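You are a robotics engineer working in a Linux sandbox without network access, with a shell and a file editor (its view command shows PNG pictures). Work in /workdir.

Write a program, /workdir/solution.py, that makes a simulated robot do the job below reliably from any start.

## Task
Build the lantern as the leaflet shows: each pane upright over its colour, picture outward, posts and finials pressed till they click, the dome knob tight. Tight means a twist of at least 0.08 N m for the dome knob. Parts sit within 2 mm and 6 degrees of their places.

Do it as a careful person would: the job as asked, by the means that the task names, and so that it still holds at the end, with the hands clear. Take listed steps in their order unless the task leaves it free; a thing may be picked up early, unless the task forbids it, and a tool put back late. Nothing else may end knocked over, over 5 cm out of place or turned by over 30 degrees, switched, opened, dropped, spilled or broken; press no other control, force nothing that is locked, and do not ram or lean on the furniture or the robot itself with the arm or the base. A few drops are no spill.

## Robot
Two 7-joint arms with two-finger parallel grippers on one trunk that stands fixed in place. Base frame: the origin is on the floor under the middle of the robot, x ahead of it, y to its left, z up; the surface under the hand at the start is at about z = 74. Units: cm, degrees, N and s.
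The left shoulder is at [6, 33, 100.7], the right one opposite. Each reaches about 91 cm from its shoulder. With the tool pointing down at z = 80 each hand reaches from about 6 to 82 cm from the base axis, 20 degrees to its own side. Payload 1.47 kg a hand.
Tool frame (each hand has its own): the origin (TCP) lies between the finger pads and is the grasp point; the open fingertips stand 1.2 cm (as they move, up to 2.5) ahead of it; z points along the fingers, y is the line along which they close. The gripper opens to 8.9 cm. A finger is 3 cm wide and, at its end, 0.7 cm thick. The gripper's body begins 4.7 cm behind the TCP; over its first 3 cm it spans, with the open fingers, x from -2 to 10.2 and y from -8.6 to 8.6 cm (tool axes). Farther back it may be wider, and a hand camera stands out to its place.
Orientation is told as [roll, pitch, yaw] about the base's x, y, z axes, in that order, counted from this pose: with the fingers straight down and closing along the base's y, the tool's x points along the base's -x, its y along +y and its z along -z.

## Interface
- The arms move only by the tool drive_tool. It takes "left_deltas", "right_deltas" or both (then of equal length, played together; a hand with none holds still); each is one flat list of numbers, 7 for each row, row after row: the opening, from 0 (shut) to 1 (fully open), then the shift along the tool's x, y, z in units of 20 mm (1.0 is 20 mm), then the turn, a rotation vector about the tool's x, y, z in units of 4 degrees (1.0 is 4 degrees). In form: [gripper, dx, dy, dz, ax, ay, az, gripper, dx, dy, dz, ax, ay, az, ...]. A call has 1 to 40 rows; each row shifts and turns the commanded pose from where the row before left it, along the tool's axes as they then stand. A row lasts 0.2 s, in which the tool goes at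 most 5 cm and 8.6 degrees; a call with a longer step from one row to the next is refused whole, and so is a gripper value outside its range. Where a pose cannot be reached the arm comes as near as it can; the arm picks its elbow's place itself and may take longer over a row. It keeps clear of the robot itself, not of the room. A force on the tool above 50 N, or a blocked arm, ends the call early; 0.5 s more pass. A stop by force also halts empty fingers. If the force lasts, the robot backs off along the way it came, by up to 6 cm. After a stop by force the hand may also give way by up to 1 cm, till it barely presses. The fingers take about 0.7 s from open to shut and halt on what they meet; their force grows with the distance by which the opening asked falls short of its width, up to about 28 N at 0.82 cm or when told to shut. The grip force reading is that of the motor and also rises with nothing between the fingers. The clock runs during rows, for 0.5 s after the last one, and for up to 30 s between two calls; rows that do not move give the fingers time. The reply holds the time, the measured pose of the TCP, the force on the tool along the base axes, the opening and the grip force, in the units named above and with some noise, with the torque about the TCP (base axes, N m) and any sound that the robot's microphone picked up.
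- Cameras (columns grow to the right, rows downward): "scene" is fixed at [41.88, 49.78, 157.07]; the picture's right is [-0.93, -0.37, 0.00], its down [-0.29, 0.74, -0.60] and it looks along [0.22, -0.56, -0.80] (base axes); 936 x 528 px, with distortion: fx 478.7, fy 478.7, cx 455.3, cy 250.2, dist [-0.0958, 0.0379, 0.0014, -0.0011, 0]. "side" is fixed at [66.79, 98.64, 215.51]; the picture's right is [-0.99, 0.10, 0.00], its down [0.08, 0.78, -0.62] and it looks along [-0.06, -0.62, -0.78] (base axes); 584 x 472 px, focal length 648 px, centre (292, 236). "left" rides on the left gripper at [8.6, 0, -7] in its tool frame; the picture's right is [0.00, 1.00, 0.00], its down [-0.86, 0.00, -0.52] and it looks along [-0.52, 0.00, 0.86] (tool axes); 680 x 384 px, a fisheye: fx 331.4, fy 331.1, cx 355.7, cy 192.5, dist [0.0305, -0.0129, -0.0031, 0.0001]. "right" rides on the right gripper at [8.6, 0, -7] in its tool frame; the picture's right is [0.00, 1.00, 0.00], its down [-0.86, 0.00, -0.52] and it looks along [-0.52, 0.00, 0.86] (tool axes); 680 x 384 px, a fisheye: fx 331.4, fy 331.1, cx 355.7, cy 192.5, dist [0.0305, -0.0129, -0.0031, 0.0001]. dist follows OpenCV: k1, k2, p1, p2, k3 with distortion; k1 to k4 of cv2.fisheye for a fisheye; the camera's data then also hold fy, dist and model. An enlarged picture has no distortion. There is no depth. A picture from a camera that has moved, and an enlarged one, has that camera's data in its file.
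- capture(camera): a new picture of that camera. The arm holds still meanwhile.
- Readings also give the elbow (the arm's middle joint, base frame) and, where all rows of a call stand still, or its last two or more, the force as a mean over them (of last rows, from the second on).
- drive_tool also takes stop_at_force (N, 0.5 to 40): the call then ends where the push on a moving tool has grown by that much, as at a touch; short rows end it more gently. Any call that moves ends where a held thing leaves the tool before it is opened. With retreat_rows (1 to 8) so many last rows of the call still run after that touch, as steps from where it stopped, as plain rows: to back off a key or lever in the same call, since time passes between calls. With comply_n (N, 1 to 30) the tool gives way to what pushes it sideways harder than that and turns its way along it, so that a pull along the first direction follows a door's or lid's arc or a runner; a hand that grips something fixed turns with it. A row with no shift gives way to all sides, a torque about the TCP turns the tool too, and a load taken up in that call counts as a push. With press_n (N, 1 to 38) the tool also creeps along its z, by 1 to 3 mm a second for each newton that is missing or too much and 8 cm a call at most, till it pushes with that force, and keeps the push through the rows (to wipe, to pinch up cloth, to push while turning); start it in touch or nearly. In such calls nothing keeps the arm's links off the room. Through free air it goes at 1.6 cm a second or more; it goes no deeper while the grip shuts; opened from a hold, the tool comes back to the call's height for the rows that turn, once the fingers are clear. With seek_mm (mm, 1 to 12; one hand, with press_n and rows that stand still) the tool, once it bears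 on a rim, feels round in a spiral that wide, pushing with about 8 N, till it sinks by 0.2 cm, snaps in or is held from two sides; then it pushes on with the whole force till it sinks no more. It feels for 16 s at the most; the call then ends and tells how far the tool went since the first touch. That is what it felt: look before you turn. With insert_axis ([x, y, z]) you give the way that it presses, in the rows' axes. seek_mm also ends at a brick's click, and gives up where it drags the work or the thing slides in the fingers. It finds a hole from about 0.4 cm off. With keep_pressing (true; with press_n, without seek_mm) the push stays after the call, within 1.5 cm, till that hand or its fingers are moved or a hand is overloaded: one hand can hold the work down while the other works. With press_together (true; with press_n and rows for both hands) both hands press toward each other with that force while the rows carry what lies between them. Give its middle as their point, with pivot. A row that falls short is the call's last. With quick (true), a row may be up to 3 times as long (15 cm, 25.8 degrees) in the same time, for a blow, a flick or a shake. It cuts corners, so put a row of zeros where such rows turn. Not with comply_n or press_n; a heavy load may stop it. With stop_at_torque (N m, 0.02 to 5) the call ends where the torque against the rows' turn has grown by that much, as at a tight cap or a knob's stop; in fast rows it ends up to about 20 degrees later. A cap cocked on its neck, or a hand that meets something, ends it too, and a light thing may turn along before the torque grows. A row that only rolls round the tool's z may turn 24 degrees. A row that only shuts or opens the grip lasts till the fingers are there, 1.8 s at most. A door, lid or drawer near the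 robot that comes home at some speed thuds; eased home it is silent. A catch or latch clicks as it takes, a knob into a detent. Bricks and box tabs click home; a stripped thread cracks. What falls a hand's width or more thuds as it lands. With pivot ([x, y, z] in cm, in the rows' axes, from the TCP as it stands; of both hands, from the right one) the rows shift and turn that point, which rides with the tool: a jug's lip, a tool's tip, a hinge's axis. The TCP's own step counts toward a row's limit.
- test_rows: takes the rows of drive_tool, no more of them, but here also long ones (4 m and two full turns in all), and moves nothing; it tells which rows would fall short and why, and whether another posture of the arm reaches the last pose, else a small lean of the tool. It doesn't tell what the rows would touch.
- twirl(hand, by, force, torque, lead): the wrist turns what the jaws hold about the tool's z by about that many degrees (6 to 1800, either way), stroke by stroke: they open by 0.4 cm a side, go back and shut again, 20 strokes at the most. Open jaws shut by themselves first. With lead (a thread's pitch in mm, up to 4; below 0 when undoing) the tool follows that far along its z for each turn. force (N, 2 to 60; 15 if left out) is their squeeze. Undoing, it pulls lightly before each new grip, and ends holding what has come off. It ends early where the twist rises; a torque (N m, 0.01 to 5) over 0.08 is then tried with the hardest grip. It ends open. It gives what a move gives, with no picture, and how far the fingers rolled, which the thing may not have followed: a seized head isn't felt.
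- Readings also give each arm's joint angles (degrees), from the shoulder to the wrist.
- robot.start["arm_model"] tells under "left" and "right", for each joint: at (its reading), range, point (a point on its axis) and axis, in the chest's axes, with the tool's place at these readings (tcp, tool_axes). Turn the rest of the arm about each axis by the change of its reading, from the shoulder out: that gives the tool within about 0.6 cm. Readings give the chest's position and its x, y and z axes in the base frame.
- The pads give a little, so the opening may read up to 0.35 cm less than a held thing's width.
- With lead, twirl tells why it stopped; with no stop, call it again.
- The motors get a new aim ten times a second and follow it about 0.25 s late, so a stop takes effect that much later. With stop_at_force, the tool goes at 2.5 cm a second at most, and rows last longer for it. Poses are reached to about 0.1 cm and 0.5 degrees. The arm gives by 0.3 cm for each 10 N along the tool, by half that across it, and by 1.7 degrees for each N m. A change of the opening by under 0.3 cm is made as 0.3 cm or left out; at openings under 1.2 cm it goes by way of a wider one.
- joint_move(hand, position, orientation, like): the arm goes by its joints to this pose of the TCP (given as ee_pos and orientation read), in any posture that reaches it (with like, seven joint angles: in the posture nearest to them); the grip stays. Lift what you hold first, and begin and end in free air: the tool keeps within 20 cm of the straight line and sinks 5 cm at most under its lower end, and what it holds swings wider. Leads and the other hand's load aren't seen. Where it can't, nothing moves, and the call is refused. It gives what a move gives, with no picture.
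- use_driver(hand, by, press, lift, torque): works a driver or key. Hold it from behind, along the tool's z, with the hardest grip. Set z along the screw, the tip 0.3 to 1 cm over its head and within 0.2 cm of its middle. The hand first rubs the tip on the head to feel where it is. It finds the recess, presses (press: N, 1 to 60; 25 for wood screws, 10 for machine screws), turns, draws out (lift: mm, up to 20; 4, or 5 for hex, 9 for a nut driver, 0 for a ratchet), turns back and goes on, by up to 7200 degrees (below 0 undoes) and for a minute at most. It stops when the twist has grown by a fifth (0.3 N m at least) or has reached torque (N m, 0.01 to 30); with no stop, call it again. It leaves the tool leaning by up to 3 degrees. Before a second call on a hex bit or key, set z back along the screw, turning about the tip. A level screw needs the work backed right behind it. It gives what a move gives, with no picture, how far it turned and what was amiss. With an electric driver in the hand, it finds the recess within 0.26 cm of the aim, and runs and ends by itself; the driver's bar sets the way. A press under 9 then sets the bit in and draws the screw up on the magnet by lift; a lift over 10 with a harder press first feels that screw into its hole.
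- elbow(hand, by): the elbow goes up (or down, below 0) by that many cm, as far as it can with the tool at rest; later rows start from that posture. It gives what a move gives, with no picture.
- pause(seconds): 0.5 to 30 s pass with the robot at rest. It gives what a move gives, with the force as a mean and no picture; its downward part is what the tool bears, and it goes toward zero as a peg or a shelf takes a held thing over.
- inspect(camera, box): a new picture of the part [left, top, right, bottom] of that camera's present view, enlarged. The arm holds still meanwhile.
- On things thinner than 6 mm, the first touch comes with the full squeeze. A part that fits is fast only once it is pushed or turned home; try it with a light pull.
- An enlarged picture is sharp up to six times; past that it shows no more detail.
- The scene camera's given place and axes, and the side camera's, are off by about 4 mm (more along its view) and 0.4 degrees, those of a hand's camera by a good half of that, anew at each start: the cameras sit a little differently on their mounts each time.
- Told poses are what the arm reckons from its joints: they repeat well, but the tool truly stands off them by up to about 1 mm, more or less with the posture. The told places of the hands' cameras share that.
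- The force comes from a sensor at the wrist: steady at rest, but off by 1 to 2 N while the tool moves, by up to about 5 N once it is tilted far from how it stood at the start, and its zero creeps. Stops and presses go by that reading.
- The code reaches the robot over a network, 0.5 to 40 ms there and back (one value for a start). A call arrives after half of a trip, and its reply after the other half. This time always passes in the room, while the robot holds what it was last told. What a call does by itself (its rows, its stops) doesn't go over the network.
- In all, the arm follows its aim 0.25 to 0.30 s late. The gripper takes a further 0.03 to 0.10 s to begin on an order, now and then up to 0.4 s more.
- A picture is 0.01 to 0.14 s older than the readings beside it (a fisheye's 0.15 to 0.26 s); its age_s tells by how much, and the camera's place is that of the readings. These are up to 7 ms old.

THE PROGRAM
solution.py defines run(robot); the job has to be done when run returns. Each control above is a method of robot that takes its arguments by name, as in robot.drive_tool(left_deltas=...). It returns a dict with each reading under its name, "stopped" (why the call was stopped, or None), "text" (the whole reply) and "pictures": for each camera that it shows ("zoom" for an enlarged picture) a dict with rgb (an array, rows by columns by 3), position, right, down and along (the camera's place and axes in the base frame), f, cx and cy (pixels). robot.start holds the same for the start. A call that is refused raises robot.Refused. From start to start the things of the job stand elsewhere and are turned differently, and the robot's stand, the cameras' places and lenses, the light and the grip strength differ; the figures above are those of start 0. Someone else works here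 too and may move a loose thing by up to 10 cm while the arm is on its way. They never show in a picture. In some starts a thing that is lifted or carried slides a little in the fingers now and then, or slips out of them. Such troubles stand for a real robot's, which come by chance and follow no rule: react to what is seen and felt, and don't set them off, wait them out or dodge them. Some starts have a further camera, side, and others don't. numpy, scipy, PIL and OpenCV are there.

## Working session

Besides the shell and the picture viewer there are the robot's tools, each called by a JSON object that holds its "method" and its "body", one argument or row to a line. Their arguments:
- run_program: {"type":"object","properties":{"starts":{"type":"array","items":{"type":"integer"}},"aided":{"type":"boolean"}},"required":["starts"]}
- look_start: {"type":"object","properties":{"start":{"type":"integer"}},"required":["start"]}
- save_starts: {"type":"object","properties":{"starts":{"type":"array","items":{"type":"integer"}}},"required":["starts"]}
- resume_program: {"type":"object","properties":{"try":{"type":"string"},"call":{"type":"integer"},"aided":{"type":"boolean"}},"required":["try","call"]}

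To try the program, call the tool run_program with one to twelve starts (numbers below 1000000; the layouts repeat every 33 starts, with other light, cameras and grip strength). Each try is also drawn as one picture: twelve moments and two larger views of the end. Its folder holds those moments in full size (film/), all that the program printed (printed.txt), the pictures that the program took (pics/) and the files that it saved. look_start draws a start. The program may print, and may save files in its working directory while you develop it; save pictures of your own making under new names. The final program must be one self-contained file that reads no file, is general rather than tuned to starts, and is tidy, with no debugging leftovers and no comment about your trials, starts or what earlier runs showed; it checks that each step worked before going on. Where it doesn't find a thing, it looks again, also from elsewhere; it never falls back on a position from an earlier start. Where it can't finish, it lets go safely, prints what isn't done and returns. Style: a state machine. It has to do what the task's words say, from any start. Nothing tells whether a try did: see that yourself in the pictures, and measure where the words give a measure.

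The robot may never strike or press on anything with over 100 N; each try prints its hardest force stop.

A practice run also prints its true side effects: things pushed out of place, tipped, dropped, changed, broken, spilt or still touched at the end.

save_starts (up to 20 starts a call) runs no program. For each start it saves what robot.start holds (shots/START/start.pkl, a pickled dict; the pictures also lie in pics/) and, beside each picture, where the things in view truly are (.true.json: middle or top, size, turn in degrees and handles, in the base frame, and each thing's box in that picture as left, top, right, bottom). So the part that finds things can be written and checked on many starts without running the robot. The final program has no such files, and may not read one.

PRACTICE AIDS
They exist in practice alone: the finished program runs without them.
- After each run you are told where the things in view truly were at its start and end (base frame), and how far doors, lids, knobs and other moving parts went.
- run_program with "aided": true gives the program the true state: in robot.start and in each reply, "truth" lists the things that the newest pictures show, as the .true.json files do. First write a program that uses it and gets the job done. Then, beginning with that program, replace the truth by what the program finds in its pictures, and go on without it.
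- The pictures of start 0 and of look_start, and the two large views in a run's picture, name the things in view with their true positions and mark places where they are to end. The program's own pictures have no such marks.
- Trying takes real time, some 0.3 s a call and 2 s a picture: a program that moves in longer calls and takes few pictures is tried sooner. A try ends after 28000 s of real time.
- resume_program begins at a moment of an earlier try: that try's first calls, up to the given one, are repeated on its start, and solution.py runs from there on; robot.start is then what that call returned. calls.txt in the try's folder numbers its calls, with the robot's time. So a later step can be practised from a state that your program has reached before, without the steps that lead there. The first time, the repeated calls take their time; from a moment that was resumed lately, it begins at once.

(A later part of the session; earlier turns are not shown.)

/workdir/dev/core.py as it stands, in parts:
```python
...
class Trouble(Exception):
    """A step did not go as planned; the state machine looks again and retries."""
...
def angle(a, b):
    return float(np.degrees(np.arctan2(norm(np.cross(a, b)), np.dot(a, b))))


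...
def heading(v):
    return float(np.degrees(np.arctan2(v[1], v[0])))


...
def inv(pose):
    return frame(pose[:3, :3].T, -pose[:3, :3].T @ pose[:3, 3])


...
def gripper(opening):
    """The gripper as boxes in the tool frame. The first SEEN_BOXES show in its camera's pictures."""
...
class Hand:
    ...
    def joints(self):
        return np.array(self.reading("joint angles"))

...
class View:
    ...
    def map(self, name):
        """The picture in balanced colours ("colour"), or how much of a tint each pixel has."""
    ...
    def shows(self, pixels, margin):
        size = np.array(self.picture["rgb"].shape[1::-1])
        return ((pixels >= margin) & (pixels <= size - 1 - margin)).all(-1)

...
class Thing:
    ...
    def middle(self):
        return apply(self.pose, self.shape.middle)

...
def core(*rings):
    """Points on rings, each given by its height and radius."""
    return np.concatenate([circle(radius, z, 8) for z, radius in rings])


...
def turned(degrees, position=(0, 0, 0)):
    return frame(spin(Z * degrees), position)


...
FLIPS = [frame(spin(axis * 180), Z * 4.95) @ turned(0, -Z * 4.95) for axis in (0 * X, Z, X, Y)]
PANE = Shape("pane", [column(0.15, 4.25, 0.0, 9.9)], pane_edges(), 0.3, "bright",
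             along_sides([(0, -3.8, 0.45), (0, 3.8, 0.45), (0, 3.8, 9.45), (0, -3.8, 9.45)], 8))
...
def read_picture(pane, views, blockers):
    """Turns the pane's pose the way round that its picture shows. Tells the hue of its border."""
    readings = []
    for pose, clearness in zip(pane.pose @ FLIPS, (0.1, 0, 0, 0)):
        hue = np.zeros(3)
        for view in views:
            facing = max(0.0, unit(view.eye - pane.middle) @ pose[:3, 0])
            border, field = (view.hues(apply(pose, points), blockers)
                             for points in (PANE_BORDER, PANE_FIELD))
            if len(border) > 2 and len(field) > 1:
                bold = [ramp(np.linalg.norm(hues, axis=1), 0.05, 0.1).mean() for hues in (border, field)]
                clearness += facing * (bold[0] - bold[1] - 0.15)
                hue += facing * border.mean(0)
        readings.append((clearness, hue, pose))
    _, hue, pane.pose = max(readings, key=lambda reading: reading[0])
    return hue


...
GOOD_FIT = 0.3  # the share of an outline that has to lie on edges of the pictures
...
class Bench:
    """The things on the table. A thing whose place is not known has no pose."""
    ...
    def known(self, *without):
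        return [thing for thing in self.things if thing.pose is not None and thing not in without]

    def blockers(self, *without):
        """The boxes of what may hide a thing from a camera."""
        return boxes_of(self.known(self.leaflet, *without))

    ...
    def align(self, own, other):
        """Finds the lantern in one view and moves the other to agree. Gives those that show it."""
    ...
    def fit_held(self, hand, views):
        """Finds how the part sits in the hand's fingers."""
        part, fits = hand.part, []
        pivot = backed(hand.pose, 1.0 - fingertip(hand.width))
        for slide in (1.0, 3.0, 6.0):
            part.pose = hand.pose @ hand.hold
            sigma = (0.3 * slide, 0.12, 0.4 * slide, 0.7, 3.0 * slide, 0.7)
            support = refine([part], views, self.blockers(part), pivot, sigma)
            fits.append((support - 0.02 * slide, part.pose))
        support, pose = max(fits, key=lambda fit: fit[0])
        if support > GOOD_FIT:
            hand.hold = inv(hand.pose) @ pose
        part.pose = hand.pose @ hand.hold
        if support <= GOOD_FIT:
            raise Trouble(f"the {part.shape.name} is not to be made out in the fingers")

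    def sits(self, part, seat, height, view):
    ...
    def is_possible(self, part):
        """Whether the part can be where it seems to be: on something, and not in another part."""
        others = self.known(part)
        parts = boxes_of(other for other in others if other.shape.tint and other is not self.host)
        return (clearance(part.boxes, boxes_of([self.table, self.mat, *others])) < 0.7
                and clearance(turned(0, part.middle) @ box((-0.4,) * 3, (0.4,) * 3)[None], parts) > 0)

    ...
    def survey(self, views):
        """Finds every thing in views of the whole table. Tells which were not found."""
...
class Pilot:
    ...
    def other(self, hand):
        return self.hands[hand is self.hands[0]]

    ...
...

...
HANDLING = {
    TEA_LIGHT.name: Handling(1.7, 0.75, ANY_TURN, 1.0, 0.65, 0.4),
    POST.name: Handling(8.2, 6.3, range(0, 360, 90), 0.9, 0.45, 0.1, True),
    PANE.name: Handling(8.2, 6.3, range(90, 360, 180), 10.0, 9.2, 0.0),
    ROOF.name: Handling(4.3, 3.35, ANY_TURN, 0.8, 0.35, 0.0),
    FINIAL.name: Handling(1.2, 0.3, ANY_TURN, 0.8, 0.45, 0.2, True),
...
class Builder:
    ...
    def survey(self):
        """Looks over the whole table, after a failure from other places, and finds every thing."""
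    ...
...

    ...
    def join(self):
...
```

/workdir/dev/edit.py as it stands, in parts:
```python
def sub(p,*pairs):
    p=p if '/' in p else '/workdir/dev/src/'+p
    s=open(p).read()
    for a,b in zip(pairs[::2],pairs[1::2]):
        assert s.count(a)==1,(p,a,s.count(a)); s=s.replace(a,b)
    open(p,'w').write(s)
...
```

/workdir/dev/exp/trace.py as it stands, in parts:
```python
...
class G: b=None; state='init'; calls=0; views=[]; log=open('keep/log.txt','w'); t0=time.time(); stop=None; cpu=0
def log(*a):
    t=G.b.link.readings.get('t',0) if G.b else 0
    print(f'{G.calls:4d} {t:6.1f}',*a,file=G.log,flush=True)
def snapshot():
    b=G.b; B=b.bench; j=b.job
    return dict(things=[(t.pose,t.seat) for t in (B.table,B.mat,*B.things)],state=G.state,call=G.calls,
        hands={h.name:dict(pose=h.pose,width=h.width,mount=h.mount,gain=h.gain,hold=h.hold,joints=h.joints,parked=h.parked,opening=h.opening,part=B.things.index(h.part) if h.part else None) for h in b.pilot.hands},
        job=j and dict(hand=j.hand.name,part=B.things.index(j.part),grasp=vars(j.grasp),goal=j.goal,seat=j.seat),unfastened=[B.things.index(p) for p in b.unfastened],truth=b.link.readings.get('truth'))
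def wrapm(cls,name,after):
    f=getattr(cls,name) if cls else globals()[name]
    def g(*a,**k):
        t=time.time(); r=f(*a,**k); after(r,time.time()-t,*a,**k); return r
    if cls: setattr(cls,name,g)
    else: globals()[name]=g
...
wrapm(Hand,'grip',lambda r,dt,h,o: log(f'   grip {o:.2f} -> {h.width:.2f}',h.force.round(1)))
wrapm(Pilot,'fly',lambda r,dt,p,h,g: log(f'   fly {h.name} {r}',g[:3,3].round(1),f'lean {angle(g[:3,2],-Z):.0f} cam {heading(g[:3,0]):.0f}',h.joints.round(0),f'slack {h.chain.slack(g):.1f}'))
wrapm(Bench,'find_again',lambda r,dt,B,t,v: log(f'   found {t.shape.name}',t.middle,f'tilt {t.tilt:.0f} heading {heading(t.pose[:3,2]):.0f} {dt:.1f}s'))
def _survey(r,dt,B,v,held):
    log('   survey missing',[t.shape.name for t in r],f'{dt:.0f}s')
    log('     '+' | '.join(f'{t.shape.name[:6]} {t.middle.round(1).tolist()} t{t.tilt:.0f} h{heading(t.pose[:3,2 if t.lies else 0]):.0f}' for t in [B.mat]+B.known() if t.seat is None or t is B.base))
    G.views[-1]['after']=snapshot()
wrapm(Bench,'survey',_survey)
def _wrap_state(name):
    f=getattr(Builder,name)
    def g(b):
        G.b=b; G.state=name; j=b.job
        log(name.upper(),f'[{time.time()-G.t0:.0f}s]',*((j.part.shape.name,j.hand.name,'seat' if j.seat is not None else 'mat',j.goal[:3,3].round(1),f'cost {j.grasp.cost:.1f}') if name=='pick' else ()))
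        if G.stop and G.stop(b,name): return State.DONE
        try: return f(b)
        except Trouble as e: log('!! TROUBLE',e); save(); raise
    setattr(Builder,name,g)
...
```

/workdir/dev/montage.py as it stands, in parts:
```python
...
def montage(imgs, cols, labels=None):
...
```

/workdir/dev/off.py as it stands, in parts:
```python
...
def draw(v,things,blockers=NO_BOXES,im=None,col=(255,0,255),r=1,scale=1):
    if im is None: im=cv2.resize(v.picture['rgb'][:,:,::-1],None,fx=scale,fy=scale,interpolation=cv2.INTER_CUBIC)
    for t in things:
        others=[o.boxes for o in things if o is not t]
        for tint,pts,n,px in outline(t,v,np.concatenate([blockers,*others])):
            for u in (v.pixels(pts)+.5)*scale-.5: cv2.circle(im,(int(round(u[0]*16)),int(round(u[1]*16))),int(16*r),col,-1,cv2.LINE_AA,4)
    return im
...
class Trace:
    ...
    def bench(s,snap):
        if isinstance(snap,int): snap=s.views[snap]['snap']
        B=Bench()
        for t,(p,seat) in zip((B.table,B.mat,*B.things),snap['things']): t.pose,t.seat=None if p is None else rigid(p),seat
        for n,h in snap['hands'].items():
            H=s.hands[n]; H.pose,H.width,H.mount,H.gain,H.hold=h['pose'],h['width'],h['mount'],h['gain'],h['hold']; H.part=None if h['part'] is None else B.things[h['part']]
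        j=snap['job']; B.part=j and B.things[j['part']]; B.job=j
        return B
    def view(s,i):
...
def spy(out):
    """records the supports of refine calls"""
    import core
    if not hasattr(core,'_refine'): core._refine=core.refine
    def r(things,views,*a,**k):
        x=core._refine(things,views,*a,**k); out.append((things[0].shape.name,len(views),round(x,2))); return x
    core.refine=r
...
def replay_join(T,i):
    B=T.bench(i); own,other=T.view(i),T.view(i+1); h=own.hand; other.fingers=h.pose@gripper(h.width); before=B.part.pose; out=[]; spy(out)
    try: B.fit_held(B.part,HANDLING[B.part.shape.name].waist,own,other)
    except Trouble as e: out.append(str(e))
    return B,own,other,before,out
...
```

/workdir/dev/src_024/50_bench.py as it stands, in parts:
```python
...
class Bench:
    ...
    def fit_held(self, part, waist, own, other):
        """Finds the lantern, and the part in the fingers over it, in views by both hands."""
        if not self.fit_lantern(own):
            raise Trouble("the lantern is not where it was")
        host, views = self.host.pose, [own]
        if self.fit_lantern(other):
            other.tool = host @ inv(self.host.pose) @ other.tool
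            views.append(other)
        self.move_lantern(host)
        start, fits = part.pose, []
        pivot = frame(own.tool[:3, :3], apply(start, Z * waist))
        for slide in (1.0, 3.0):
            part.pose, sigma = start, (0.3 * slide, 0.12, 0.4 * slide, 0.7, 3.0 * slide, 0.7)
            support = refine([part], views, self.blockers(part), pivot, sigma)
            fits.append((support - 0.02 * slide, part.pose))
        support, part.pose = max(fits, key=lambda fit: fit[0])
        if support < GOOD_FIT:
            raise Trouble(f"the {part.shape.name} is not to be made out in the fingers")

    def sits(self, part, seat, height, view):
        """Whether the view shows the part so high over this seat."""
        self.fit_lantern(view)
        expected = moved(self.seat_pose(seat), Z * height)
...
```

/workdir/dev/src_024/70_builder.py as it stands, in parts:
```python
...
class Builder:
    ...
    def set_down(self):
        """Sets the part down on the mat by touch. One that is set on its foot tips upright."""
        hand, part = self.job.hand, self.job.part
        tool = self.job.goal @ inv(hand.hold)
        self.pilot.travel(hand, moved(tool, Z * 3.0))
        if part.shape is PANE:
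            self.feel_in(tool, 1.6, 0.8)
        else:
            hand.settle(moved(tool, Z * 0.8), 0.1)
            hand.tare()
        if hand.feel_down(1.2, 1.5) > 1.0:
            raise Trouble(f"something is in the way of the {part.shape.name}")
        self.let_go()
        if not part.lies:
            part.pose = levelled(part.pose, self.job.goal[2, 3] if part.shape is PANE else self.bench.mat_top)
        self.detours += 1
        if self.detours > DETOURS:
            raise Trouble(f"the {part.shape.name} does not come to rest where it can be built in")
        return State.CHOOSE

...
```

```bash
        loose = {colour: pane for colour, pane in self.panes.items() if pane.seat is None}
        hues = [np.zeros(3) if pane.pose is None else read_picture(pane, views, self.blockers(pane))
                for pane in loose.values()]
        order = max(itertools.permutations(loose), key=lambda colours: sum(
            hue @ PANE_HUES[colour] for hue, colour in zip(hues, colours)))
        for colour, pose in zip(order, [pane.pose for pane in loose.values()]):
            loose[colour].pose = pose

    def find_again(self, part, views):
        """Looks for a part near its last place in close views of that place."""
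        last = part.middle
        chart = Chart(views, last[:2] - 9, last[:2] + 9)
        for other in self.known(part):
            chart.cover(other)
        if len(views) < 2 or not self.find(part, chart, SURE_FIT + 0.15):
            part.pose = None
            raise Trouble(f"the {part.shape.name} is not where it was")
        if part.shape is PANE:
            read_picture(part, views, self.blockers(part))
''')
sub('45_search.py','''    """Fits the thing from each of the starts, a pose and its spreads, and keeps the best fit."""
''','''    """Fits the thing from each of the starts, a pose and its spreads, and keeps the best fit."""
    if not thing.shape.edges:
        thing.pose = starts[0][0]
        return 1.0
''')
sub('10_arm.py','''    def settle(self, goal''','''    def let_go(self, opening, distance):
        """Opens the fingers and backs off along them."""
        self.part = None
        self.grip(min(opening, FULL_OPENING))
        self.drive(blend(self.pose, backed(self.pose, distance), shift=1.2), rest=4)

    def settle(self, goal''')
sub('60_pilot.py','''        holder = self.holder
        obstacles = boxes_of([self.bench.table, *self.bench.known(holder and holder.part)])
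''','''        obstacles = boxes_of([self.bench.table, *self.bench.known(hand.part)])
''','''    def circle_round(''','''    def both_views(self, hand, points):
        """Enlarged pictures of the points by this hand's camera and by the other one's."""
        views = [zoom(one, points) for one in (hand, self.other(hand))]
        for view, one in zip(views, (self.other(hand), hand)):
            view.fingers = np.concatenate([view.fingers, one.pose @ one.body])
        return views

    def circle_round(''')

sub('65_plan.py','HOVER = 1.8  # how far over the lantern a part is measured in the fingers','HOVER = 3.5  # how far over the lantern a part is first measured in the fingers',
'''    lift: float  # how far it is lifted to come free
''','','ANY_TURN, 1.5, 1.0, 0.65','ANY_TURN, 1.0, 0.65','90), 1.8, 0.9','90), 0.9','180), 2.4, 10.0','180), 10.0','ANY_TURN, 1.5, 0.8, 0.35','ANY_TURN, 0.8, 0.35',
'ANY_TURN, 1.5, 0.8, 0.45','ANY_TURN, 0.8, 0.45','ANY_TURN, 1.5, 1.0, 0.75','ANY_TURN, 1.0, 0.75',
'''    cost: float


@dataclass
class Job:
    """One part to be taken to a goal by one hand. The goal is a seat, or a place on the mat."""

    hand: Hand
    part: Thing
    grasp: Grasp
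    goal: np.ndarray
    seat: np.ndarray
''','''    cost: float
    flush: bool = False  # whether the fingertips have to be right on the ground


class Aim(Enum):
    JOIN = auto()
    SET_DOWN = auto()
    OFFER = auto()


@dataclass
class Job:
    """One part to be taken to a goal by one hand: to a seat, to a place on the mat or in a rack,
    or to where the other hand takes it over."""

    hand: Hand
    part: Thing
    grasp: Grasp
    aim: Aim
    goal: np.ndarray
    seat: np.ndarray
    way: list = ()  # the poses that lead the empty hand to the part

    @property
    def heights(self):
        """How high over its goal the part is at the end, and when it arrives."""
        how = HANDLING[self.part.shape.name]
        return {Aim.JOIN: (how.rest, how.enter + HOVER), Aim.SET_DOWN: (0.0, HOVER + 1.0),
                Aim.OFFER: (0.0, 0.0)}[self.aim]

    def tool(self, height):
        """The tool's pose with the part so high over its goal."""
        return moved(self.goal, Z * height) @ inv(self.grasp.hold)
''',
'''((0, 10, 20), (-0.6,)) if standing else ((0, -10, 10, -20, 20), (0, -1, 1))''',
'''((0, 10, 20), (-0.6,)) if standing else ((0, -15, 15, -30, 30), (0, -1, 1))''')
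between('65_plan.py','def resting(',None,'''def flank_grasp(turn, lean, waist, width, beyond, cost):
    """A grasp across a part's axis, with a corner of the fingertips so far beyond that axis."""
    cos, sin, _ = level(lean).round(6)
    depth = (beyond - 0.8 * abs(cos)) / abs(sin)
    contact = (0.7 * np.sign(cos * sin), 0, fingertip(width) - depth)
    return Grasp(hold_at(aimed(turn, lean), waist, contact), width, min(width + 1.6, FULL_OPENING),
                 cost, 0 < beyond < 0.1)


def fallen_post_grasps():
    for turn, side, lean, waist, beyond in itertools.product(
            SIDES.values(), (1, -1), range(50, 131, 20), (8.0, 6.5, 5.0), (0.65, 0.35)):
        cost = 3.0 + 0.02 * abs(lean - 70) + 0.3 * (8.0 - waist) + 2 * (0.65 - beyond)
        yield flank_grasp(turn, side * lean, waist, POST.width, beyond, cost)


def fallen_pane_grasps():
    """Grasps from edge to edge, and by the faces at a side edge or at the lower one."""
    for turn, lean, waist, beyond in itertools.product((0, 180), (90, -90), (4.95, 3.0, 6.9),
                                                       (0.9, 0.4, 0.05)):
        yield flank_grasp(turn, lean, waist, 8.5, beyond, 4.0 + 0.5 * abs(waist - 4.95) - beyond)
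    for turn, side, lean, waist in itertools.product((90, 270), (1, -1), (70, 90, 110), (3.5, 2.0)):
        yield flank_grasp(turn, side * lean, waist, PANE.width, -1.5, 2.0 + 0.02 * abs(lean - 90))
    for grasp in top_grasps(PANE):
        yield replace(grasp, hold=grasp.hold @ FLIPS[2], cost=grasp.cost + 2.0)


def grasps_of(part):
    """The ways to grip a part as it stands or lies."""
    if part.shape.profile and part.lies:
        return list(side_grasps(part.shape, False))
    more = {POST: fallen_post_grasps, PANE: fallen_pane_grasps}.get(part.shape)
    return [*top_grasps(part.shape), *(more() if more and part.fallen else ())]


class Planner:
    """Finds grasps and goals that the arms reach and that leave the gripper room."""

    def __init__(self, pilot, bench):
        self.pilot, self.bench = pilot, bench
        self.doubt = 0.0
        self.dice = np.random.default_rng(0)

    def effort(self, hand, tool, rise):
        """How awkward it is to work at this pose. After failures, doubt varies the choice."""
        return (hand.chain.effort(tool, backed(tool, APPROACH), moved(tool, Z * rise))
                + 0.4 * hand.parked + self.doubt * self.dice.random())

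    def lift(self, part):
        """How far a part has to be lifted to come free."""
        if self.pilot.holder:
            return 0.0
        others = boxes_of(self.bench.known(part))
        return next((rise for rise in np.arange(1.5, 16, 0.5)
                     if clearance(turned(0, Z * rise) @ part.boxes, others) > 0.6), 1.5)

    def has_room(self, grasp, tool, rise, obstacles, supports, margin):
        """Whether the open gripper can come and go, and the shut one rise, at this pose."""
        opened, shut = gripper(grasp.opening), gripper(grasp.width)
        if clearance(tool @ np.concatenate([opened, shut]), supports) < 0.08:
            return False
        boxes = [swept([backed(tool, back) for back in np.linspace(0, APPROACH, 4)], opened),
                 swept([moved(tool, Z * up) for up in np.linspace(0, rise, 3)], shut)]
        return clearance(np.concatenate(boxes), obstacles) > margin

    def grips(self, part, grasps, margin, things=None):
        """The hands and grasps with which the part is or can be gripped, the best first."""
        bench, holder, lift = self.bench, self.pilot.holder, self.lift(part)
        supports = [bench.table, bench.mat] + [bench.host] * (part.seat is not None)
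        obstacles, supports = boxes_of(things or bench.known(part, *supports)), boxes_of(supports)
        if holder:
            yield holder, Grasp(holder.hold, holder.width, min(holder.width + 1.4, FULL_OPENING), 0.0)
            obstacles = np.concatenate([obstacles, holder.pose @ holder.body])
        tools = [part.pose @ inv(grasp.hold) for grasp in grasps]
        options = [(grasp.cost + self.effort(hand, tool, lift), hand, grasp, tool)
                   for hand in self.pilot.hands if hand is not holder
                   for grasp, tool in zip(grasps, tools)]
        for hand, grasp, tool in easiest(options):
            if self.has_room(grasp, tool, lift, obstacles, supports, margin):
                yield hand, grasp

    def placings(self, hand, part, grasp, aim, goals, margin):
        """Jobs for those of the goals, each a cost, a pose and a seat, that the hand can get to."""
        bench, options = self.bench, []
        supports = [bench.table, bench.mat] + [bench.host] * (aim is Aim.JOIN)
        obstacles, supports = boxes_of(bench.known(part, *supports)), boxes_of(supports)
        for cost, goal, seat in goals:
            job = Job(hand, part, grasp, aim, goal, seat)
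            low, high = job.heights
            options.append((cost + self.effort(hand, job.tool(low), high - low), job, low, high))
        for job, low, high in easiest(options):
            if self.has_room(grasp, job.tool(low), high - low, obstacles, supports, margin):
                yield job

    def rehearse(self, job):
        """Finds ways for the job, and asks the robot whether the arm can go them."""
        hand, part, grasp, pilot = job.hand, job.part, job.grasp, self.pilot
        pilot.park(pilot.other(hand))
        grip, (low, high) = part.pose @ inv(grasp.hold), job.heights
        ways = [([], hand.joints)] if hand.part else pilot.routes(
            hand, hand.pose, hand.joints, backed(grip, APPROACH), gripper(grasp.opening), NO_BOXES,
            self.bench.known(), pilot.in_the_way(hand))
        for job.way, joints in ways:
            onward = pilot.routes(hand, moved(grip, Z * self.lift(part)), joints, job.tool(high),
                                  gripper(grasp.width), grasp.hold @ part.shape.boxes,
                                  self.bench.known(part))
            for way, _ in itertools.islice(onward, 3):
                poses = thinned(job.way, 16) + leeway(grip)
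                if not pilot.other(hand).part:
                    poses += thinned(way, 16) + leeway(job.tool(low))
                if hand.can_follow(poses):
                    return True
        return False

    def plan(self, part, aim, grasps, goals, patience=None):
        """The best job that takes the part to one of goals(hand, grasp), or None. A part that is
        held changes hands only to be built in."""
        grasps = [] if self.pilot.holder and aim is not Aim.JOIN else list(grasps)
        for margin in (0.8, 0.25):
            for hand, grasp in itertools.islice(self.grips(part, grasps, margin), patience):
                jobs = self.placings(hand, part, grasp, aim, goals(hand, grasp), margin)
                for job in itertools.islice(jobs, 2):
                    if self.rehearse(job):
                        return job
        return None

    def joining(self, part):
        """A job that builds the part in, best so that both cameras see it well, from two sides."""
        def goals(hand, grasp):
            for seat in seats:
                pose = self.bench.seat_pose(seat)
                over = moved(pose, Z * (HANDLING[part.shape.name].enter + 1.2))
                eye = apply(over @ inv(grasp.hold), LENS[:3, 3])
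                alike = abs(unit(flat(eye - pose[:3, 3])) @ unit((26, 40 * hand.side, 0)))
                yield alike + 3 * hidden(eye, over[None, :3, 3], blockers)[0], pose, seat

        if part.shape.profile and part.lies and not self.pilot.holder:
            return None
        blockers = self.bench.blockers(part)
        for seats in self.bench.free_seats(part):
            job = self.plan(part, Aim.JOIN, grasps_of(part), goals)
            if job:
                return job
        return None

    def standing_up(self, part):
        """A job that sets a round part that lies on its foot, with the tool nearly level."""
        def goals(hand, grasp):
            handy = hand.chain.shoulder + (44, -7 * hand.side, 0)
            for turn in (90, 105, 120, 135):
                rotation = aimed(turn * hand.side, STANDING_LEAN) @ grasp.hold[:3, :3]
                yield from ((0.1 * norm(flat(spot - handy)) + 0.04 * abs(turn - 105),
                             resting(part.shape, rotation, spot), None)
                            for spot in spots if angle(rotation[:, 2], Z) < 26)

        if not (part.shape.profile and (part.lies or self.pilot.holder)):
            return None
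        spots = self.bench.free_spots(part)
        return self.plan(part, Aim.SET_DOWN, side_grasps(part.shape, True), goals, 8)

    def offering(self, part):
        """A job that holds a fallen part out for the other hand to take it from above. That should
        be the hand that is nearer to the lantern."""
        def goals(hand, grasp):
            taker, body = self.pilot.other(hand), inv(grasp.hold) @ gripper(grasp.width)
            takes = [inv(take.hold) for take in top_grasps(part.shape, [0]) if hand is giver
                     and clearance(inv(take.hold) @ gripper(take.opening), body) > 0.8]
            for middle, tilt, turn in itertools.product(middles if takes else (), (0, 25, 50), ANY_TURN):
                rotation = spin(X * tilt * hand.side) @ spin(Z * turn)
                pose = frame(rotation, middle - rotation @ part.shape.middle)
                pointing = flat(rotation @ grasp.hold[2, :3])
                if not is_at(part, pose, 4.0, 30):
                    yield (min(self.effort(taker, pose @ take, 0.0) for take in takes) + 0.02 * tilt
                           + 0.05 * angle(pointing, Y * taker.side) + 0.1 * middle[2]), pose, None

        bench = self.bench
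        if not (part.fallen or self.pilot.holder):
            return None
        room, obstacles = box((-6, -6, -8), (6, 6, 6))[None], boxes_of(bench.known(part))
        middles = [middle for middle in np.array(list(itertools.product((38, 45), (-7, 0, 7), (13, 17, 22))))
                   + Z * bench.mat_top if clearance(turned(0, middle) @ room, obstacles) > 0]
        seat = bench.seat_pose(bench.free_seats(part)[-1][0])[:3, 3]
        for giver in sorted(self.pilot.hands, key=lambda hand: -norm(hand.chain.shoulder - seat)):
            job = self.plan(part, Aim.OFFER, grasps_of(part), goals)
            if job:
                return job
        return None

    def moving(self, part):
        """A job that takes a part to where both hands reach it and have room."""
        bench, shape = self.bench, part.shape
        obstacles = boxes_of(bench.known(part))
        poses = [resting(shape, spin(Z * turn) @ settled(part.pose), spot)
                 for spot in bench.free_spots(part) for turn in range(0, 360, 60)
                 if shape is not PANE or abs(part.pose[2, 0]) > 0.7]
        poses = [pose for pose in poses if clearance(pose @ shape.boxes, obstacles) > 1.0]
        goals = [(0.1 * norm(flat(pose[:3, 3] - (46, -8, 0))), pose, None) for pose in poses]
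        if shape is PANE:
            goals += [(0.1 * pose[0, 3] - 10, pose, None) for pose in bench.slots(part)]
        goals = [goal for goal in goals if self.pilot.holder or gap(goal[1], part.pose) > 3]
        return self.plan(part, Aim.SET_DOWN, grasps_of(part), lambda hand, grasp: goals, 8)

    def hemmed_in(self, part):
        """Whether the finished lantern would leave no good grip on this part."""
        bench = self.bench
        things = [bench.finished, *bench.known(part, bench.roof, *bench.posts, *bench.panes.values())]
        if clearance(part.boxes, grown(bench.finished.boxes, 6.0)) > 0:
            return False
        grasps = [grasp for grasp in grasps_of(part) if grasp.cost < 3.0]
        return next(self.grips(part, grasps, 1.2, things), None) is None
''')
sub('00_head.py','from dataclasses import dataclass','from dataclasses import dataclass, replace')
E
python3 /tmp/ed3.py
cat > src/70_builder.py <<'E'


# ---------------------------------------------------------------------------------------------
# The state machine
# ---------------------------------------------------------------------------------------------

PATIENCE = 14  # failures in a row after which the job is given up
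FUMBLES = 3  # failures with a part in the hand after which it is set down
DETOURS = 8  # how often parts may be set down or held out in a row before that is a failure
TOUCH = 4.0  # N with which a part is felt into its place
PRESS = 45.0  # N up to which a post or a finial is pressed till it clicks
TWIST = 0.12  # N m to which the knob is tightened
SEARCH = [(0, 0), (-0.14, 0), (0.14, 0), (0, 0.14), (0, -0.14), (-0.26, 0), (0.26, 0), (0, 0.26),
          (0, -0.26)]


class State(Enum):
    SURVEY = auto()
    CHOOSE = auto()
    PICK = auto()
    SET_DOWN = auto()
    OFFER = auto()
    JOIN = auto()
    VERIFY = auto()
    FASTEN = auto()
    CHECK = auto()
    RECOVER = auto()
    FINISH = auto()
    DONE = auto()


class Builder:
    """Each state is a method of the same name that returns the next state or raises Trouble."""

    def __init__(self, robot):
        self.link = Link(robot)
        self.bench = Bench()
        self.pilot = Pilot(self.link, self.bench)
        self.planner = Planner(self.pilot, self.bench)
        self.job = None
        self.calibrated = False
        self.failures = self.fumbles = self.detours = self.presses = 0
        self.silent = []

    def run(self):
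        state = State.SURVEY
        while state is not State.DONE:
            self.planner.doubt = 0.5 * self.failures
            try:
                state = getattr(self, state.name.lower())()
            except Trouble as trouble:
                print(f"{state.name.lower()}: {trouble}")
                self.failures += 1
                self.fumbles = self.fumbles + 1 if self.pilot.holder else 0
                state = State.RECOVER if self.failures < PATIENCE else State.FINISH

    def survey(self):
        """Looks over the whole table, after a failure from other places, and finds every thing."""
        bench, pilot = self.bench, self.pilot
        shift = self.planner.dice.uniform(-1, 1, 3) * (3, 6, 2) * min(self.failures, 1)
        views = {hand: pilot.overview(hand, shift) for hand in pilot.hands}
        if not all(views.values()):
            raise Trouble("a hand cannot get to where it sees the table")
        if not self.calibrated:
            self.calibrate(views)
        missing = bench.survey(sum(views.values(), []))
        if missing and self.failures < 2:
            raise Trouble(f"the {missing[0].shape.name} is not to be seen")
        return State.CHOOSE

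    def calibrate(self, views):
        """Finds each camera's colour cast, and how it sits on its mount, by views of the base."""
        bench, base = self.bench, self.bench.base
        for hand in views:
            hand.gain = white_balance(views[hand])
        bench.find_bearings(Chart(sum(views.values(), [])))
        for hand in reversed(views):
            self.pilot.park(self.pilot.other(hand))
            hand.opening, hand.mount = 0.0, np.eye(4)
            pictures = views[hand] + self.pilot.circle_round(hand, base)
            if refine([base], pictures, NO_BOXES, base.pose, (0.3, 0.3, 0.08, 0.3, 0.3, 1.5),
                      (0.2, 0.2, 0.3, 0.4, 0.4, 0.4)) < GOOD_FIT:
                raise Trouble("the base is not where it was")
        bench.set_height(base.pose[2, 3])
        self.calibrated = True

    def choose(self):
        """Takes up the next step of the leaflet and plans it."""
        bench, planner, holder = self.bench, self.planner, self.pilot.holder
        if not all(part.fast for part in bench.members):
            return State.FASTEN
        if not bench.step:
            return State.CHECK
        for part in [holder.part] if holder else self.candidates():
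            if not holder and (part.shape.profile or part.fallen or self.failures):
                bench.find_again(part, list(itertools.islice(self.pilot.close_views(part, 5.0), 2)))
                if self.adopt(part):
                    return State.CHOOSE
            means = [planner.joining, planner.standing_up, planner.offering, planner.moving]
            if part not in bench.step:
                means = [planner.moving]
            elif self.fumbles >= FUMBLES:
                means.reverse()
            self.job = next(filter(None, (plan(part) for plan in means)), None)
            if self.job:
                return State[self.job.aim.name] if self.job.hand.part else State.PICK
        raise Trouble(f"the {bench.step[0].shape.name} is not to be seen or not to be gripped")

    def candidates(self):
        """The parts to take next: any that is in the lantern's way, then those of the step."""
        bench, planner = self.bench, self.planner
        loose = [part for part in bench.known(*bench.members) if part.shape.tint]
        early = [part for part in loose if clearance(part.boxes, bench.finished.boxes) < 0.3]
        if bench.step[0].shape is POST:
            early += [part for part in loose if part.shape.profile and planner.hemmed_in(part)]
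        parts = sorted((part for part in loose if part in bench.step), key=lambda part: (
            100 * part.lies + norm(flat(part.middle)) + 20 * planner.doubt * planner.dice.random()))
        return list(dict.fromkeys(early + parts))

    def adopt(self, part):
        """Counts a part as built in if it has come to rest in a seat."""
        bench, how = self.bench, HANDLING[part.shape.name]
        for seat in itertools.chain(*bench.free_seats(part)) if part in bench.step else ():
            pose = bench.seat_pose(seat)
            if is_at(part, moved(pose, Z * how.rest * (not part.fast)), 0.3, 4):
                part.seat, part.pose = seat, pose
                return True
        return False

    def pick(self):
        """Looks at the part from just before it, grips it, and lifts it free or takes it over."""
        bench, pilot, giver = self.bench, self.pilot, self.pilot.holder
        hand, part, grasp = self.job.hand, self.job.part, self.job.grasp
        hand.opening = grasp.opening
        pilot.follow(hand, self.job.way)
        if giver:
            bench.fit_held(giver, pilot.both_views(giver, part.corners))
        elif not bench.fit_loose(part, [zoom(hand, part.corners, 1.5)]):
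            raise Trouble(f"the {part.shape.name} is not where it was")
        lift = self.planner.lift(part)
        self.approach(hand, part.pose @ inv(grasp.hold))
        if grasp.flush:
            hand.feel_down(0.6, 1.5)
            hand.ease()
        hand.grip(0.0)
        if not -0.4 < hand.width - grasp.width < 0.3 or hand.width < grasp.width / 2:
            hand.let_go(grasp.opening, APPROACH)
            raise Trouble(f"the fingers did not close well on the {part.shape.name}")
        hand.part, hand.hold, hand.held_width = part, inv(hand.pose) @ part.pose, hand.width
        part.fast = not HANDLING[part.shape.name].fastened
        if giver:
            giver.let_go(giver.width + 1.6, APPROACH + 4)
        elif hand.shift(Z * lift, step=0.6):
            raise Trouble(f"the {part.shape.name} does not come free")
        return State[self.job.aim.name]

    @staticmethod
    def approach(hand, tool):
        """Brings the open fingers around a part."""
        hand.settle(backed(tool, APPROACH - 0.5), 0.06)
        hand.tare()
        hand.drive(blend(hand.pose, tool, shift=0.5), stop_at_force=8)
        if norm(hand.pose[:3, 3] - tool[:3, 3]) > 0.3:
            hand.let_go(hand.opening, APPROACH)
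            raise Trouble("the fingers met something on their way")
        hand.ease()

    def carry(self):
        """Takes the part over its goal."""
        low, high = self.job.heights
        self.pilot.travel(self.job.hand, self.over_goal(high), leeway(self.over_goal(low)))

    def over_goal(self, height):
        """The tool's pose with the part that it holds so high over its goal."""
        job = self.job
        goal = job.goal if job.seat is None else self.bench.seat_pose(job.seat)
        return moved(goal, Z * height) @ inv(job.hand.hold)

    def release(self):
        hand = self.job.hand
        hand.ease()
        hand.let_go(max(self.job.grasp.opening, hand.width + 1.0), APPROACH)
        self.fumbles = 0

    def count_detour(self):
        self.detours += 1
        if self.detours > DETOURS:
            raise Trouble(f"the {self.job.part.shape.name} does not get to where it can be built in")

    def set_down(self):
        """Sets the part down by touch. One that is set on its foot tips upright."""
        hand, part, goal = self.job.hand, self.job.part, self.job.goal
        self.carry()
        if part.shape is PANE and not part.lies:
            self.bench.fit_held(hand, self.pilot.both_views(hand, part.corners))
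            self.feel_in(1.6, 0.8)
        else:
            hand.tare()
            hand.feel_down(self.job.heights[1] - 0.8, TOUCH + 2, step=1.0)
            hand.ease()
            hand.tare()
        hand.feel_down(hand.pose[2, 3] - self.over_goal(-0.4)[2, 3], 1.5)
        if hand.pose[2, 3] - self.over_goal(0.0)[2, 3] > 1.5:
            raise Trouble(f"something is in the way of the {part.shape.name}")
        self.release()
        part.pose = levelled(goal, self.bench.mat_top) if part.shape.profile and not part.lies else goal
        self.count_detour()
        return State.CHOOSE

    def offer(self):
        """Holds the part out for the other hand, and looks how it sits and which way round."""
        bench, hand, part = self.bench, self.job.hand, self.job.part
        self.carry()
        views = self.pilot.both_views(hand, part.corners)
        bench.fit_held(hand, views)
        if part.shape is PANE:
            read_picture(part, views, bench.blockers(part))
            hand.hold = inv(hand.pose) @ part.pose
        self.count_detour()
        return State.CHOOSE

    def join(self):
        """Lines the part up over its seat with both hands' cameras, feels it in and lets it go."""
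        bench, hand, part = self.bench, self.job.hand, self.job.part
        how = HANDLING[part.shape.name]
        self.carry()
        for look in range(4):
            bench.fit_held(hand, bench.align(*self.pilot.both_views(hand, bench.scene(part))))
            tool = self.over_goal(how.enter + 1.2)
            shift, turn = gap(tool, hand.pose), norm(spin_of(tool[:3, :3].T @ hand.pose[:3, :3]))
            if shift > 4 or turn > 15:
                raise Trouble(f"the {part.shape.name} has slid in the fingers")
            if look and shift < 0.5 and turn < 3:
                break
            hand.settle(moved(tool, Z * max(0.0, hand.pose[2, 3] - tool[2, 3])), 0.3)
            hand.settle(tool, 0.1)
        self.feel_in(how.enter, how.proof)
        clicks = self.link.clicks
        if how.proof > 1.0:
            hand.feel_down(how.proof - 0.6, TOUCH + 2, step=1.5)
        left = hand.feel_down(hand.pose[2, 3] - self.over_goal(how.rest - 0.8)[2, 3], TOUCH)
        part.fast = part.fast or self.link.clicks > clicks
        if left < 0.04:
            raise Trouble(f"the {part.shape.name} does not meet its seat")
        self.release()
        return State.VERIFY

    def feel_in(self, enter, proof):
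        """Lowers the part from over the height at which it enters to that at which it surely is
        in, both counted from its goal. If it is stopped, it tries a little aside."""
        hand, start = self.job.hand, self.over_goal(enter + 0.3)
        across = start[:3, 1]
        for along, aside in SEARCH:
            hand.settle(moved(start, along * np.cross(across, Z) + aside * across))
            hand.tare()
            if hand.feel_down(enter + 0.3 - proof, TOUCH) < 0.1:
                return
            hand.ease()
            hand.shift(Z * 0.4)
        raise Trouble(f"the {hand.part.shape.name} does not go in")

    def verify(self):
        """Looks, from several sides if need be, whether the part has stayed in its seat."""
        bench, part, seat = self.bench, self.job.part, self.job.seat
        rest = HANDLING[part.shape.name].rest * (not part.fast)
        views = itertools.chain([zoom(self.job.hand, bench.scene(part))],
                                itertools.islice(self.pilot.close_views(part, 8.0), 3))
        if not any(bench.sits(part, seat, rest, view) for view in views):
            raise Trouble(f"the {part.shape.name} is not in its place")
        part.seat, part.pose = seat, bench.seat_pose(seat)
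        self.failures = self.detours = 0
        return State.CHOOSE

    def fasten(self):
        """Presses a post or a finial home with the fingertips, or screws the knob tight."""
        bench, pilot = self.bench, self.pilot
        part = next(part for part in bench.members if not part.fast)
        screwed = part is bench.knob
        grasps = list(top_grasps(KNOB, [0]) if screwed else pressing_grasps(part.shape))
        for hand, grasp in self.planner.grips(part, grasps, 0.25):
            pilot.park(pilot.other(hand))
            hand.opening, tool = grasp.opening, part.pose @ inv(grasp.hold)
            if pilot.fly(hand, backed(tool, APPROACH), leeway(tool)):
                break
        else:
            raise Trouble(f"there is no way to fasten the {part.shape.name}")
        if not bench.fit_lantern([zoom(hand, bench.scene(part))]):
            raise Trouble("the lantern is not where it was")
        tool = moved(part.pose, Z * HANDLING[part.shape.name].rest) @ inv(grasp.hold)
        part.fast = self.screw(hand, tool) if screwed else self.press(hand, tool, part)
        hand.drive(blend(hand.pose, backed(hand.pose, APPROACH - 2), shift=1.5))
        if not part.fast:
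            part.seat = None
            raise Trouble(f"the {part.shape.name} " + ("is not tight" if screwed else "did not click"))
        self.failures = self.presses = 0
        return State.CHOOSE

    def press(self, hand, tool, part):
        """Tells whether the part is home: it clicked, or has borne the full force three times."""
        hand.settle(moved(tool, Z * 0.5), 0.08)
        hand.tare()
        clicks = self.link.clicks
        hand.feel_down(2.0, PRESS)
        self.presses += hand.force[2] > 0.8 * PRESS
        hand.ease()
        if self.link.clicks == clicks and self.presses >= 3:
            self.silent.append(part)
        return self.link.clicks > clicks or part in self.silent

    def screw(self, hand, tool):
        self.approach(hand, tool)
        for _ in range(5):
            reply = self.link.call("twirl", hand=hand.name, by=1080, force=15, torque=TWIST, lead=1.0)
            if "rose to the torque" in str(reply["stopped"]):
                return True
        return False

    def check(self):
        """Looks over the finished lantern once more."""
        bench = self.bench
        doubtful = [bench.roof, *bench.finials, bench.knob]
        for view in itertools.islice(self.pilot.close_views(bench.roof, 3.0), 4):
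            doubtful = [part for part in doubtful if not bench.sits(part, part.seat, 0.0, view)]
            if not doubtful:
                return State.FINISH
        if bench.roof not in doubtful:
            for part in doubtful:
                part.seat = None
        raise Trouble(f"the {doubtful[0].shape.name} is not in its place")

    def recover(self):
        """Takes the hands clear of everything. With a part in hand, it only looks for the lantern
        again; else it goes on to look over the whole table."""
        pilot = self.pilot
        for hand in pilot.hands:
            hand.drive([])
            pilot.rise(hand)
        for hand in pilot.hands:
            pilot.park(hand, afresh=self.failures > 2)
        if not pilot.holder:
            return State.SURVEY
        self.bench.find_lantern(Chart([snap(hand) for hand in pilot.hands]))
        return State.CHOOSE

    def finish(self):
        """Lowers a part that is still held, lets go, parks the hands and tells what is not done."""
        bench, pilot = self.bench, self.pilot
        for hand in pilot.hands:
            with contextlib.suppress(Trouble):
                if hand.part:
                    hand.tare()
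                    hand.feel_down(heights(hand.part.boxes)[0] - bench.mat_top + 1, TOUCH + 2, step=1.0)
                    hand.let_go(hand.width + 1.6, APPROACH)
        for hand in pilot.hands:
            with contextlib.suppress(Trouble):
                pilot.rise(hand)
                pilot.park(hand)
        undone = [f"{part.shape.name} not {'built in' if part.seat is None else 'fastened'}"
                  for part in itertools.chain(*bench.steps)
                  if part.seat is None or not part.fast or part in self.silent]
        print("Not done: " + ", ".join(undone) if undone else "The lantern is built.")
        return State.DONE


def run(robot):
    Builder(robot).run()
E
python3 build.py; python3 -c "import core" ; which pyflakes; python3 -m pyflakes core.py 2>&1 | head
```

```text
python3.13: No module named pyflakeswhich: no pyflakes in (/usr/local/sbin:/usr/local/bin:/usr/sbin:/usr/bin:/sbin:/bin)
```

```bash
cd /workdir/dev; cat > /tmp/ed4.py <<'E'
import sys; sys.path.insert(0,'/workdir/dev')
from edit import *
sub('45_search.py','''    """Turns the pane's pose the way round that its picture shows. Tells the hue of its border."""
    readings = []
    for pose, clearness in zip(pane.pose @ FLIPS, (0.1, 0, 0, 0)):
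        hue = np.zeros(3)
''','''    """Turns the pane's pose the way round that its picture shows, and tells the hue of its border.
    In doubt, the pane has its top up and is as it was."""
    readings = []
    for pose, unchanged in zip(pane.pose @ FLIPS, (0.1, 0, 0, 0)):
        clearness, hue = unchanged + 0.15 * pose[2, 2], np.zeros(3)
''')
sub('50_bench.py','''        support, pose = max(fits, key=lambda fit: fit[0])
        if support > GOOD_FIT:
            hand.hold = inv(hand.pose) @ pose
        part.pose = hand.pose @ hand.hold
        if support <= GOOD_FIT:
            raise Trouble(f"the {part.shape.name} is not to be made out in the fingers")
''','''        support, part.pose = max(fits, key=lambda fit: fit[0])
        if support < GOOD_FIT:
            raise Trouble(f"the {part.shape.name} is not to be made out in the fingers")
        if part.shape is PANE:
            read_picture(part, views, self.blockers(part))
        hand.hold = inv(hand.pose) @ part.pose
''')
sub('70_builder.py','''        bench, hand, part = self.bench, self.job.hand, self.job.part
        self.carry()
        views = self.pilot.both_views(hand, part.corners)
        bench.fit_held(hand, views)
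        if part.shape is PANE:
            read_picture(part, views, bench.blockers(part))
            hand.hold = inv(hand.pose) @ part.pose
''','''        hand, part = self.job.hand, self.job.part
        self.carry()
        self.bench.fit_held(hand, self.pilot.both_views(hand, part.corners))
''')
sub('exp/trace.py',"unfastened=[B.things.index(p) for p in b.unfastened],","fast=[t.fast for t in B.things],",
"lambda r,dt,p,h,g: log(f'   fly {h.name} {r}'","lambda r,dt,p,h,g,*a: log(f'   fly {h.name} {r} {dt:.0f}s'",
"def _survey(r,dt,B,v,held):","def _survey(r,dt,B,v):",
"(j.part.shape.name,j.hand.name,'seat' if j.seat is not None else 'mat',j.goal[:3,3].round(1),f'cost {j.grasp.cost:.1f}') if name=='pick' else ()","(j.part.shape.name,j.hand.name,j.aim.name,j.goal[:3,3].round(1),f'cost {j.grasp.cost:.1f} lean {angle(j.grasp.hold[2,:3],-Z):.0f} w {j.grasp.width}') if name=='pick' else ()",
"wrapm(Bench,'survey',_survey)","""wrapm(Bench,'survey',_survey)
wrapm(Pilot,'follow',lambda r,dt,p,h,w: log(f'   follow {h.name} {len(w)} rows top {max(x[2,3] for x in w):.0f}',w[-1][:3,3].round(1),h.joints.round(0)))
for _n in ('joining','standing_up','offering','moving'):
    wrapm(Planner,_n,lambda r,dt,p,t,_n=_n: (r or dt>1) and log(f'   plan {_n} {t.shape.name} {bool(r)} {dt:.0f}s'))
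_bf=best_fit
def best_fit(thing,starts,views,blockers):
    s=_bf(thing,starts,views,blockers)
    if G.b and G.b.failures: log(f'     guess {thing.shape.name} n{len(starts)} {s:.2f}',thing.middle.round(1),f't{thing.tilt:.0f}')
    return s""")
sub('off.py','''    B=T.bench(i); own,other=T.view(i),T.view(i+1); h=own.hand; other.fingers=h.pose@gripper(h.width); before=B.part.pose; out=[]; spy(out)
    try: B.fit_held(B.part,HANDLING[B.part.shape.name].waist,own,other)''','''    B=T.bench(i); own,other=T.view(i),T.view(i+1); h=own.hand; other.fingers=h.pose@gripper(h.width); before=B.part.pose; out=[]; spy(out)
    try: B.fit_held(h,B.align(own,other))''') if False else None
s=open('/workdir/dev/off.py').read().replace("B.fit_held(B.part,HANDLING[B.part.shape.name].waist,own,other)","B.fit_held(h,B.align(own,other))"); open('/workdir/dev/off.py','w').write(s)
E
sed -i "s#sub('exp/trace.py'#sub('/workdir/dev/exp/trace.py'#" /tmp/ed4.py; python3 /tmp/ed4.py; python3 build.py
cat > /tmp/sv2.py <<'E'
"""replay a survey: FOLDER index-of-survey"""
import sys; sys.path.insert(0,'/workdir/dev')
from off import *
import core
def surveys(T):
    out=[];cur=[]
    for i,v in enumerate(T.views):
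        if v['snap']['state']=='survey' and 'model' in v['data']: cur.append(i)
        if 'after' in v or v['snap']['state']!='survey':
            if cur: out.append((cur[-7:],i))
            cur=[]
    return out
def verbose():
    bf=core.best_fit
    def f(thing,starts,views,blockers):
        t=time.time(); s=bf(thing,starts,views,blockers); print(f'     guess {thing.shape.name} n{len(starts)} {s:.2f}',thing.middle.round(1),f't{thing.tilt:.0f} {time.time()-t:.1f}s'); return s
    core.best_fit=f
if __name__=='__main__':
    T=Trace(sys.argv[1]); S=surveys(T); print([s[0][0] for s in S]); verbose()
    for k in map(int,sys.argv[2:]):
        idx,last=S[k]; B=T.bench(T.views[last]['after'] if k==0 else idx[-1])
        if k==0:
            h=B.mat_top; B=Bench(); B.table.pose=turned(0,Z*(h-0.8))
        for h in T.hands.values(): h.part=None
        views=[T.view(i) for i in idx]; out=[]; spy(out); t=time.time()
        fl=Bench.fit_loose
        def g(s,th,v): r=fl(s,th,v); print('  confirm',th.shape.name,out[-1][2],r,s.is_possible(th)); return r
        Bench.fit_loose=g
        print('missing',[t.shape.name for t in B.survey(views)],f'{time.time()-t:.0f}s'); Bench.fit_loose=fl
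        print(' | '.join(f'{t.shape.name[:6]} {t.middle.round(1).tolist()} t{t.tilt:.0f} h{heading(t.pose[:3,2 if t.lies else 0]):.0f}' for t in B.known() if t.seat is None))
        cv2.imwrite('/workdir/view/a.png',montage([draw(v,B.known(B.leaflet),r=1) for v in views[:6]],2))
E
cd /workdir; python3 /tmp/sv2.py runs/024_start335 0 4
```

```text
[0, 41, 48, 60, 67]
     guess mat n1 0.66 [56.5  6.1 74.5] t0 0.2s
     guess base n1 0.86 [59.   6.1 75.8] t0 0.2s
     guess roof n1 0.76 [ 57.1 -20.2  76.2] t1 0.2s
     guess post n3 0.68 [ 69.1 -23.2  81.4] t0 0.5s
     guess post n3 0.64 [ 69.1 -18.   81.4] t0 0.4s
     guess post n3 0.65 [ 69.1 -12.8  81.4] t0 0.5s
     guess post n3 0.65 [69.2 -7.7 81.4] t0 0.4s
     guess leaflet n1 1.00 [90.4 -6.4 87.8] t0 0.0s
     guess post rack n1 0.65 [ 69.4 -15.5  75.6] t0 0.3s
     guess pane rack n1 0.72 [48.1 27.6 75.3] t0 0.1s
     guess pane rack n1 0.69 [64.1 27.6 75.3] t0 0.1s
     guess pane n40 0.67 [47.8 22.4 80.5] t2 2.2s
     guess pane n24 0.61 [63.9 22.5 80.4] t2 1.4s
     guess pane n8 0.58 [47.8 32.8 80.5] t2 0.7s
     guess pane n4 0.54 [63.9 32.9 80.5] t3 0.6s
     guess tea light n1 0.79 [42.2  9.7 76. ] t6 0.1s
     guess dome knob n13 0.88 [48.4 -7.4 76.4] t94 0.9s
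     guess finial n13 0.87 [48.6 10.5 76. ] t95 0.9s
     guess finial n13 0.87 [48.4  4.2 76. ] t94 0.9s
     guess finial n13 0.84 [59.4 -6.6 76. ] t95 0.9s
     guess finial n13 0.82 [70.9  0.6 75.8] t90 0.8s
missing [] 18s
roof [57.1, -20.2, 76.0] t0 h0 | post [69.1, -23.2, 81.4] t0 h7 | post [69.1, -18.0, 81.4] t0 h-2 | post [69.1, -12.8, 81.4] t0 h0 | post [69.2, -7.7, 81.4] t0 h-0 | leafle [90.4, -6.4, 87.8] t0 h-6 | post r [69.4, -15.5, 75.6] t0 h0 | pane r [48.1, 27.6, 75.3] t0 h0 | pane r [64.1, 27.6, 75.3] t0 h-0 | pane [47.8, 22.4, 80.5] t2 h-179 | pane [63.9, 22.5, 80.4] t2 h-179 | pane [47.8, 32.8, 80.5] t2 h-180 | pane [63.9, 32.9, 80.5] t3 h-179 | tea li [42.2, 9.7, 75.9] t0 h0 | dome k [48.4, -7.4, 76.4] t94 h118 | finial [48.6, 10.5, 76.0] t95 h107 | finial [48.4, 4.2, 76.0] t94 h-75 | finial [59.4, -6.6, 76.0] t95 h52 | finial [70.9, 0.6, 75.8] t90 h64
     guess mat n1 0.84 [56.5  6.1 74.5] t0 0.1s
  confirm roof 0.8 True True
  confirm post 0.37 True False
  confirm post rack 0.57 True True
  confirm pane rack 0.82 True True
  confirm pane rack 0.76 True True
  confirm pane 0.64 True True
  confirm pane 0.58 True True
  confirm pane 0.57 True True
  confirm pane 0.54 True True
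  confirm dome knob 0.89 True True
  confirm finial 0.85 True True
  confirm finial 0.88 True True
  confirm finial 0.86 True True
  confirm finial 0.83 True True
     guess post n3 0.26 [ 58.  -11.5  81.4] t5 0.4s
     guess post n3 0.26 [ 61.1 -11.4  81.4] t5 0.4s
     guess post n3 0.34 [ 55.6 -11.3  81.3] t4 0.4s
     guess post n1 0.23 [54.4  2.  81.3] t20 0.1s
     guess post n8 0.77 [ 59.6 -11.9  75.9] t91 0.6s
missing [] 6s
roof [57.1, -20.2, 76.0] t0 h0 | post [59.6, -11.9, 75.9] t91 h180 | leafle [90.4, -5.6, 87.8] t0 h-6 | post r [69.3, -15.5, 75.6] t0 h-0 | pane r [48.0, 27.6, 75.3] t1 h-0 | pane r [64.0, 27.6, 75.3] t2 h0 | pane [47.8, 22.4, 80.6] t2 h-179 | pane [63.9, 22.5, 80.4] t2 h-180 | pane [47.7, 32.8, 80.5] t2 h180 | pane [63.8, 32.9, 80.4] t3 h-180 | dome k [48.4, -7.4, 76.4] t92 h119 | finial [59.4, -6.6, 76.0] t97 h51 | finial [43.5, -1.4, 75.9] t90 h121 | finial [43.6, -11.4, 75.9] t92 h-118 | finial [45.6, -18.8, 75.9] t93 h-60
```

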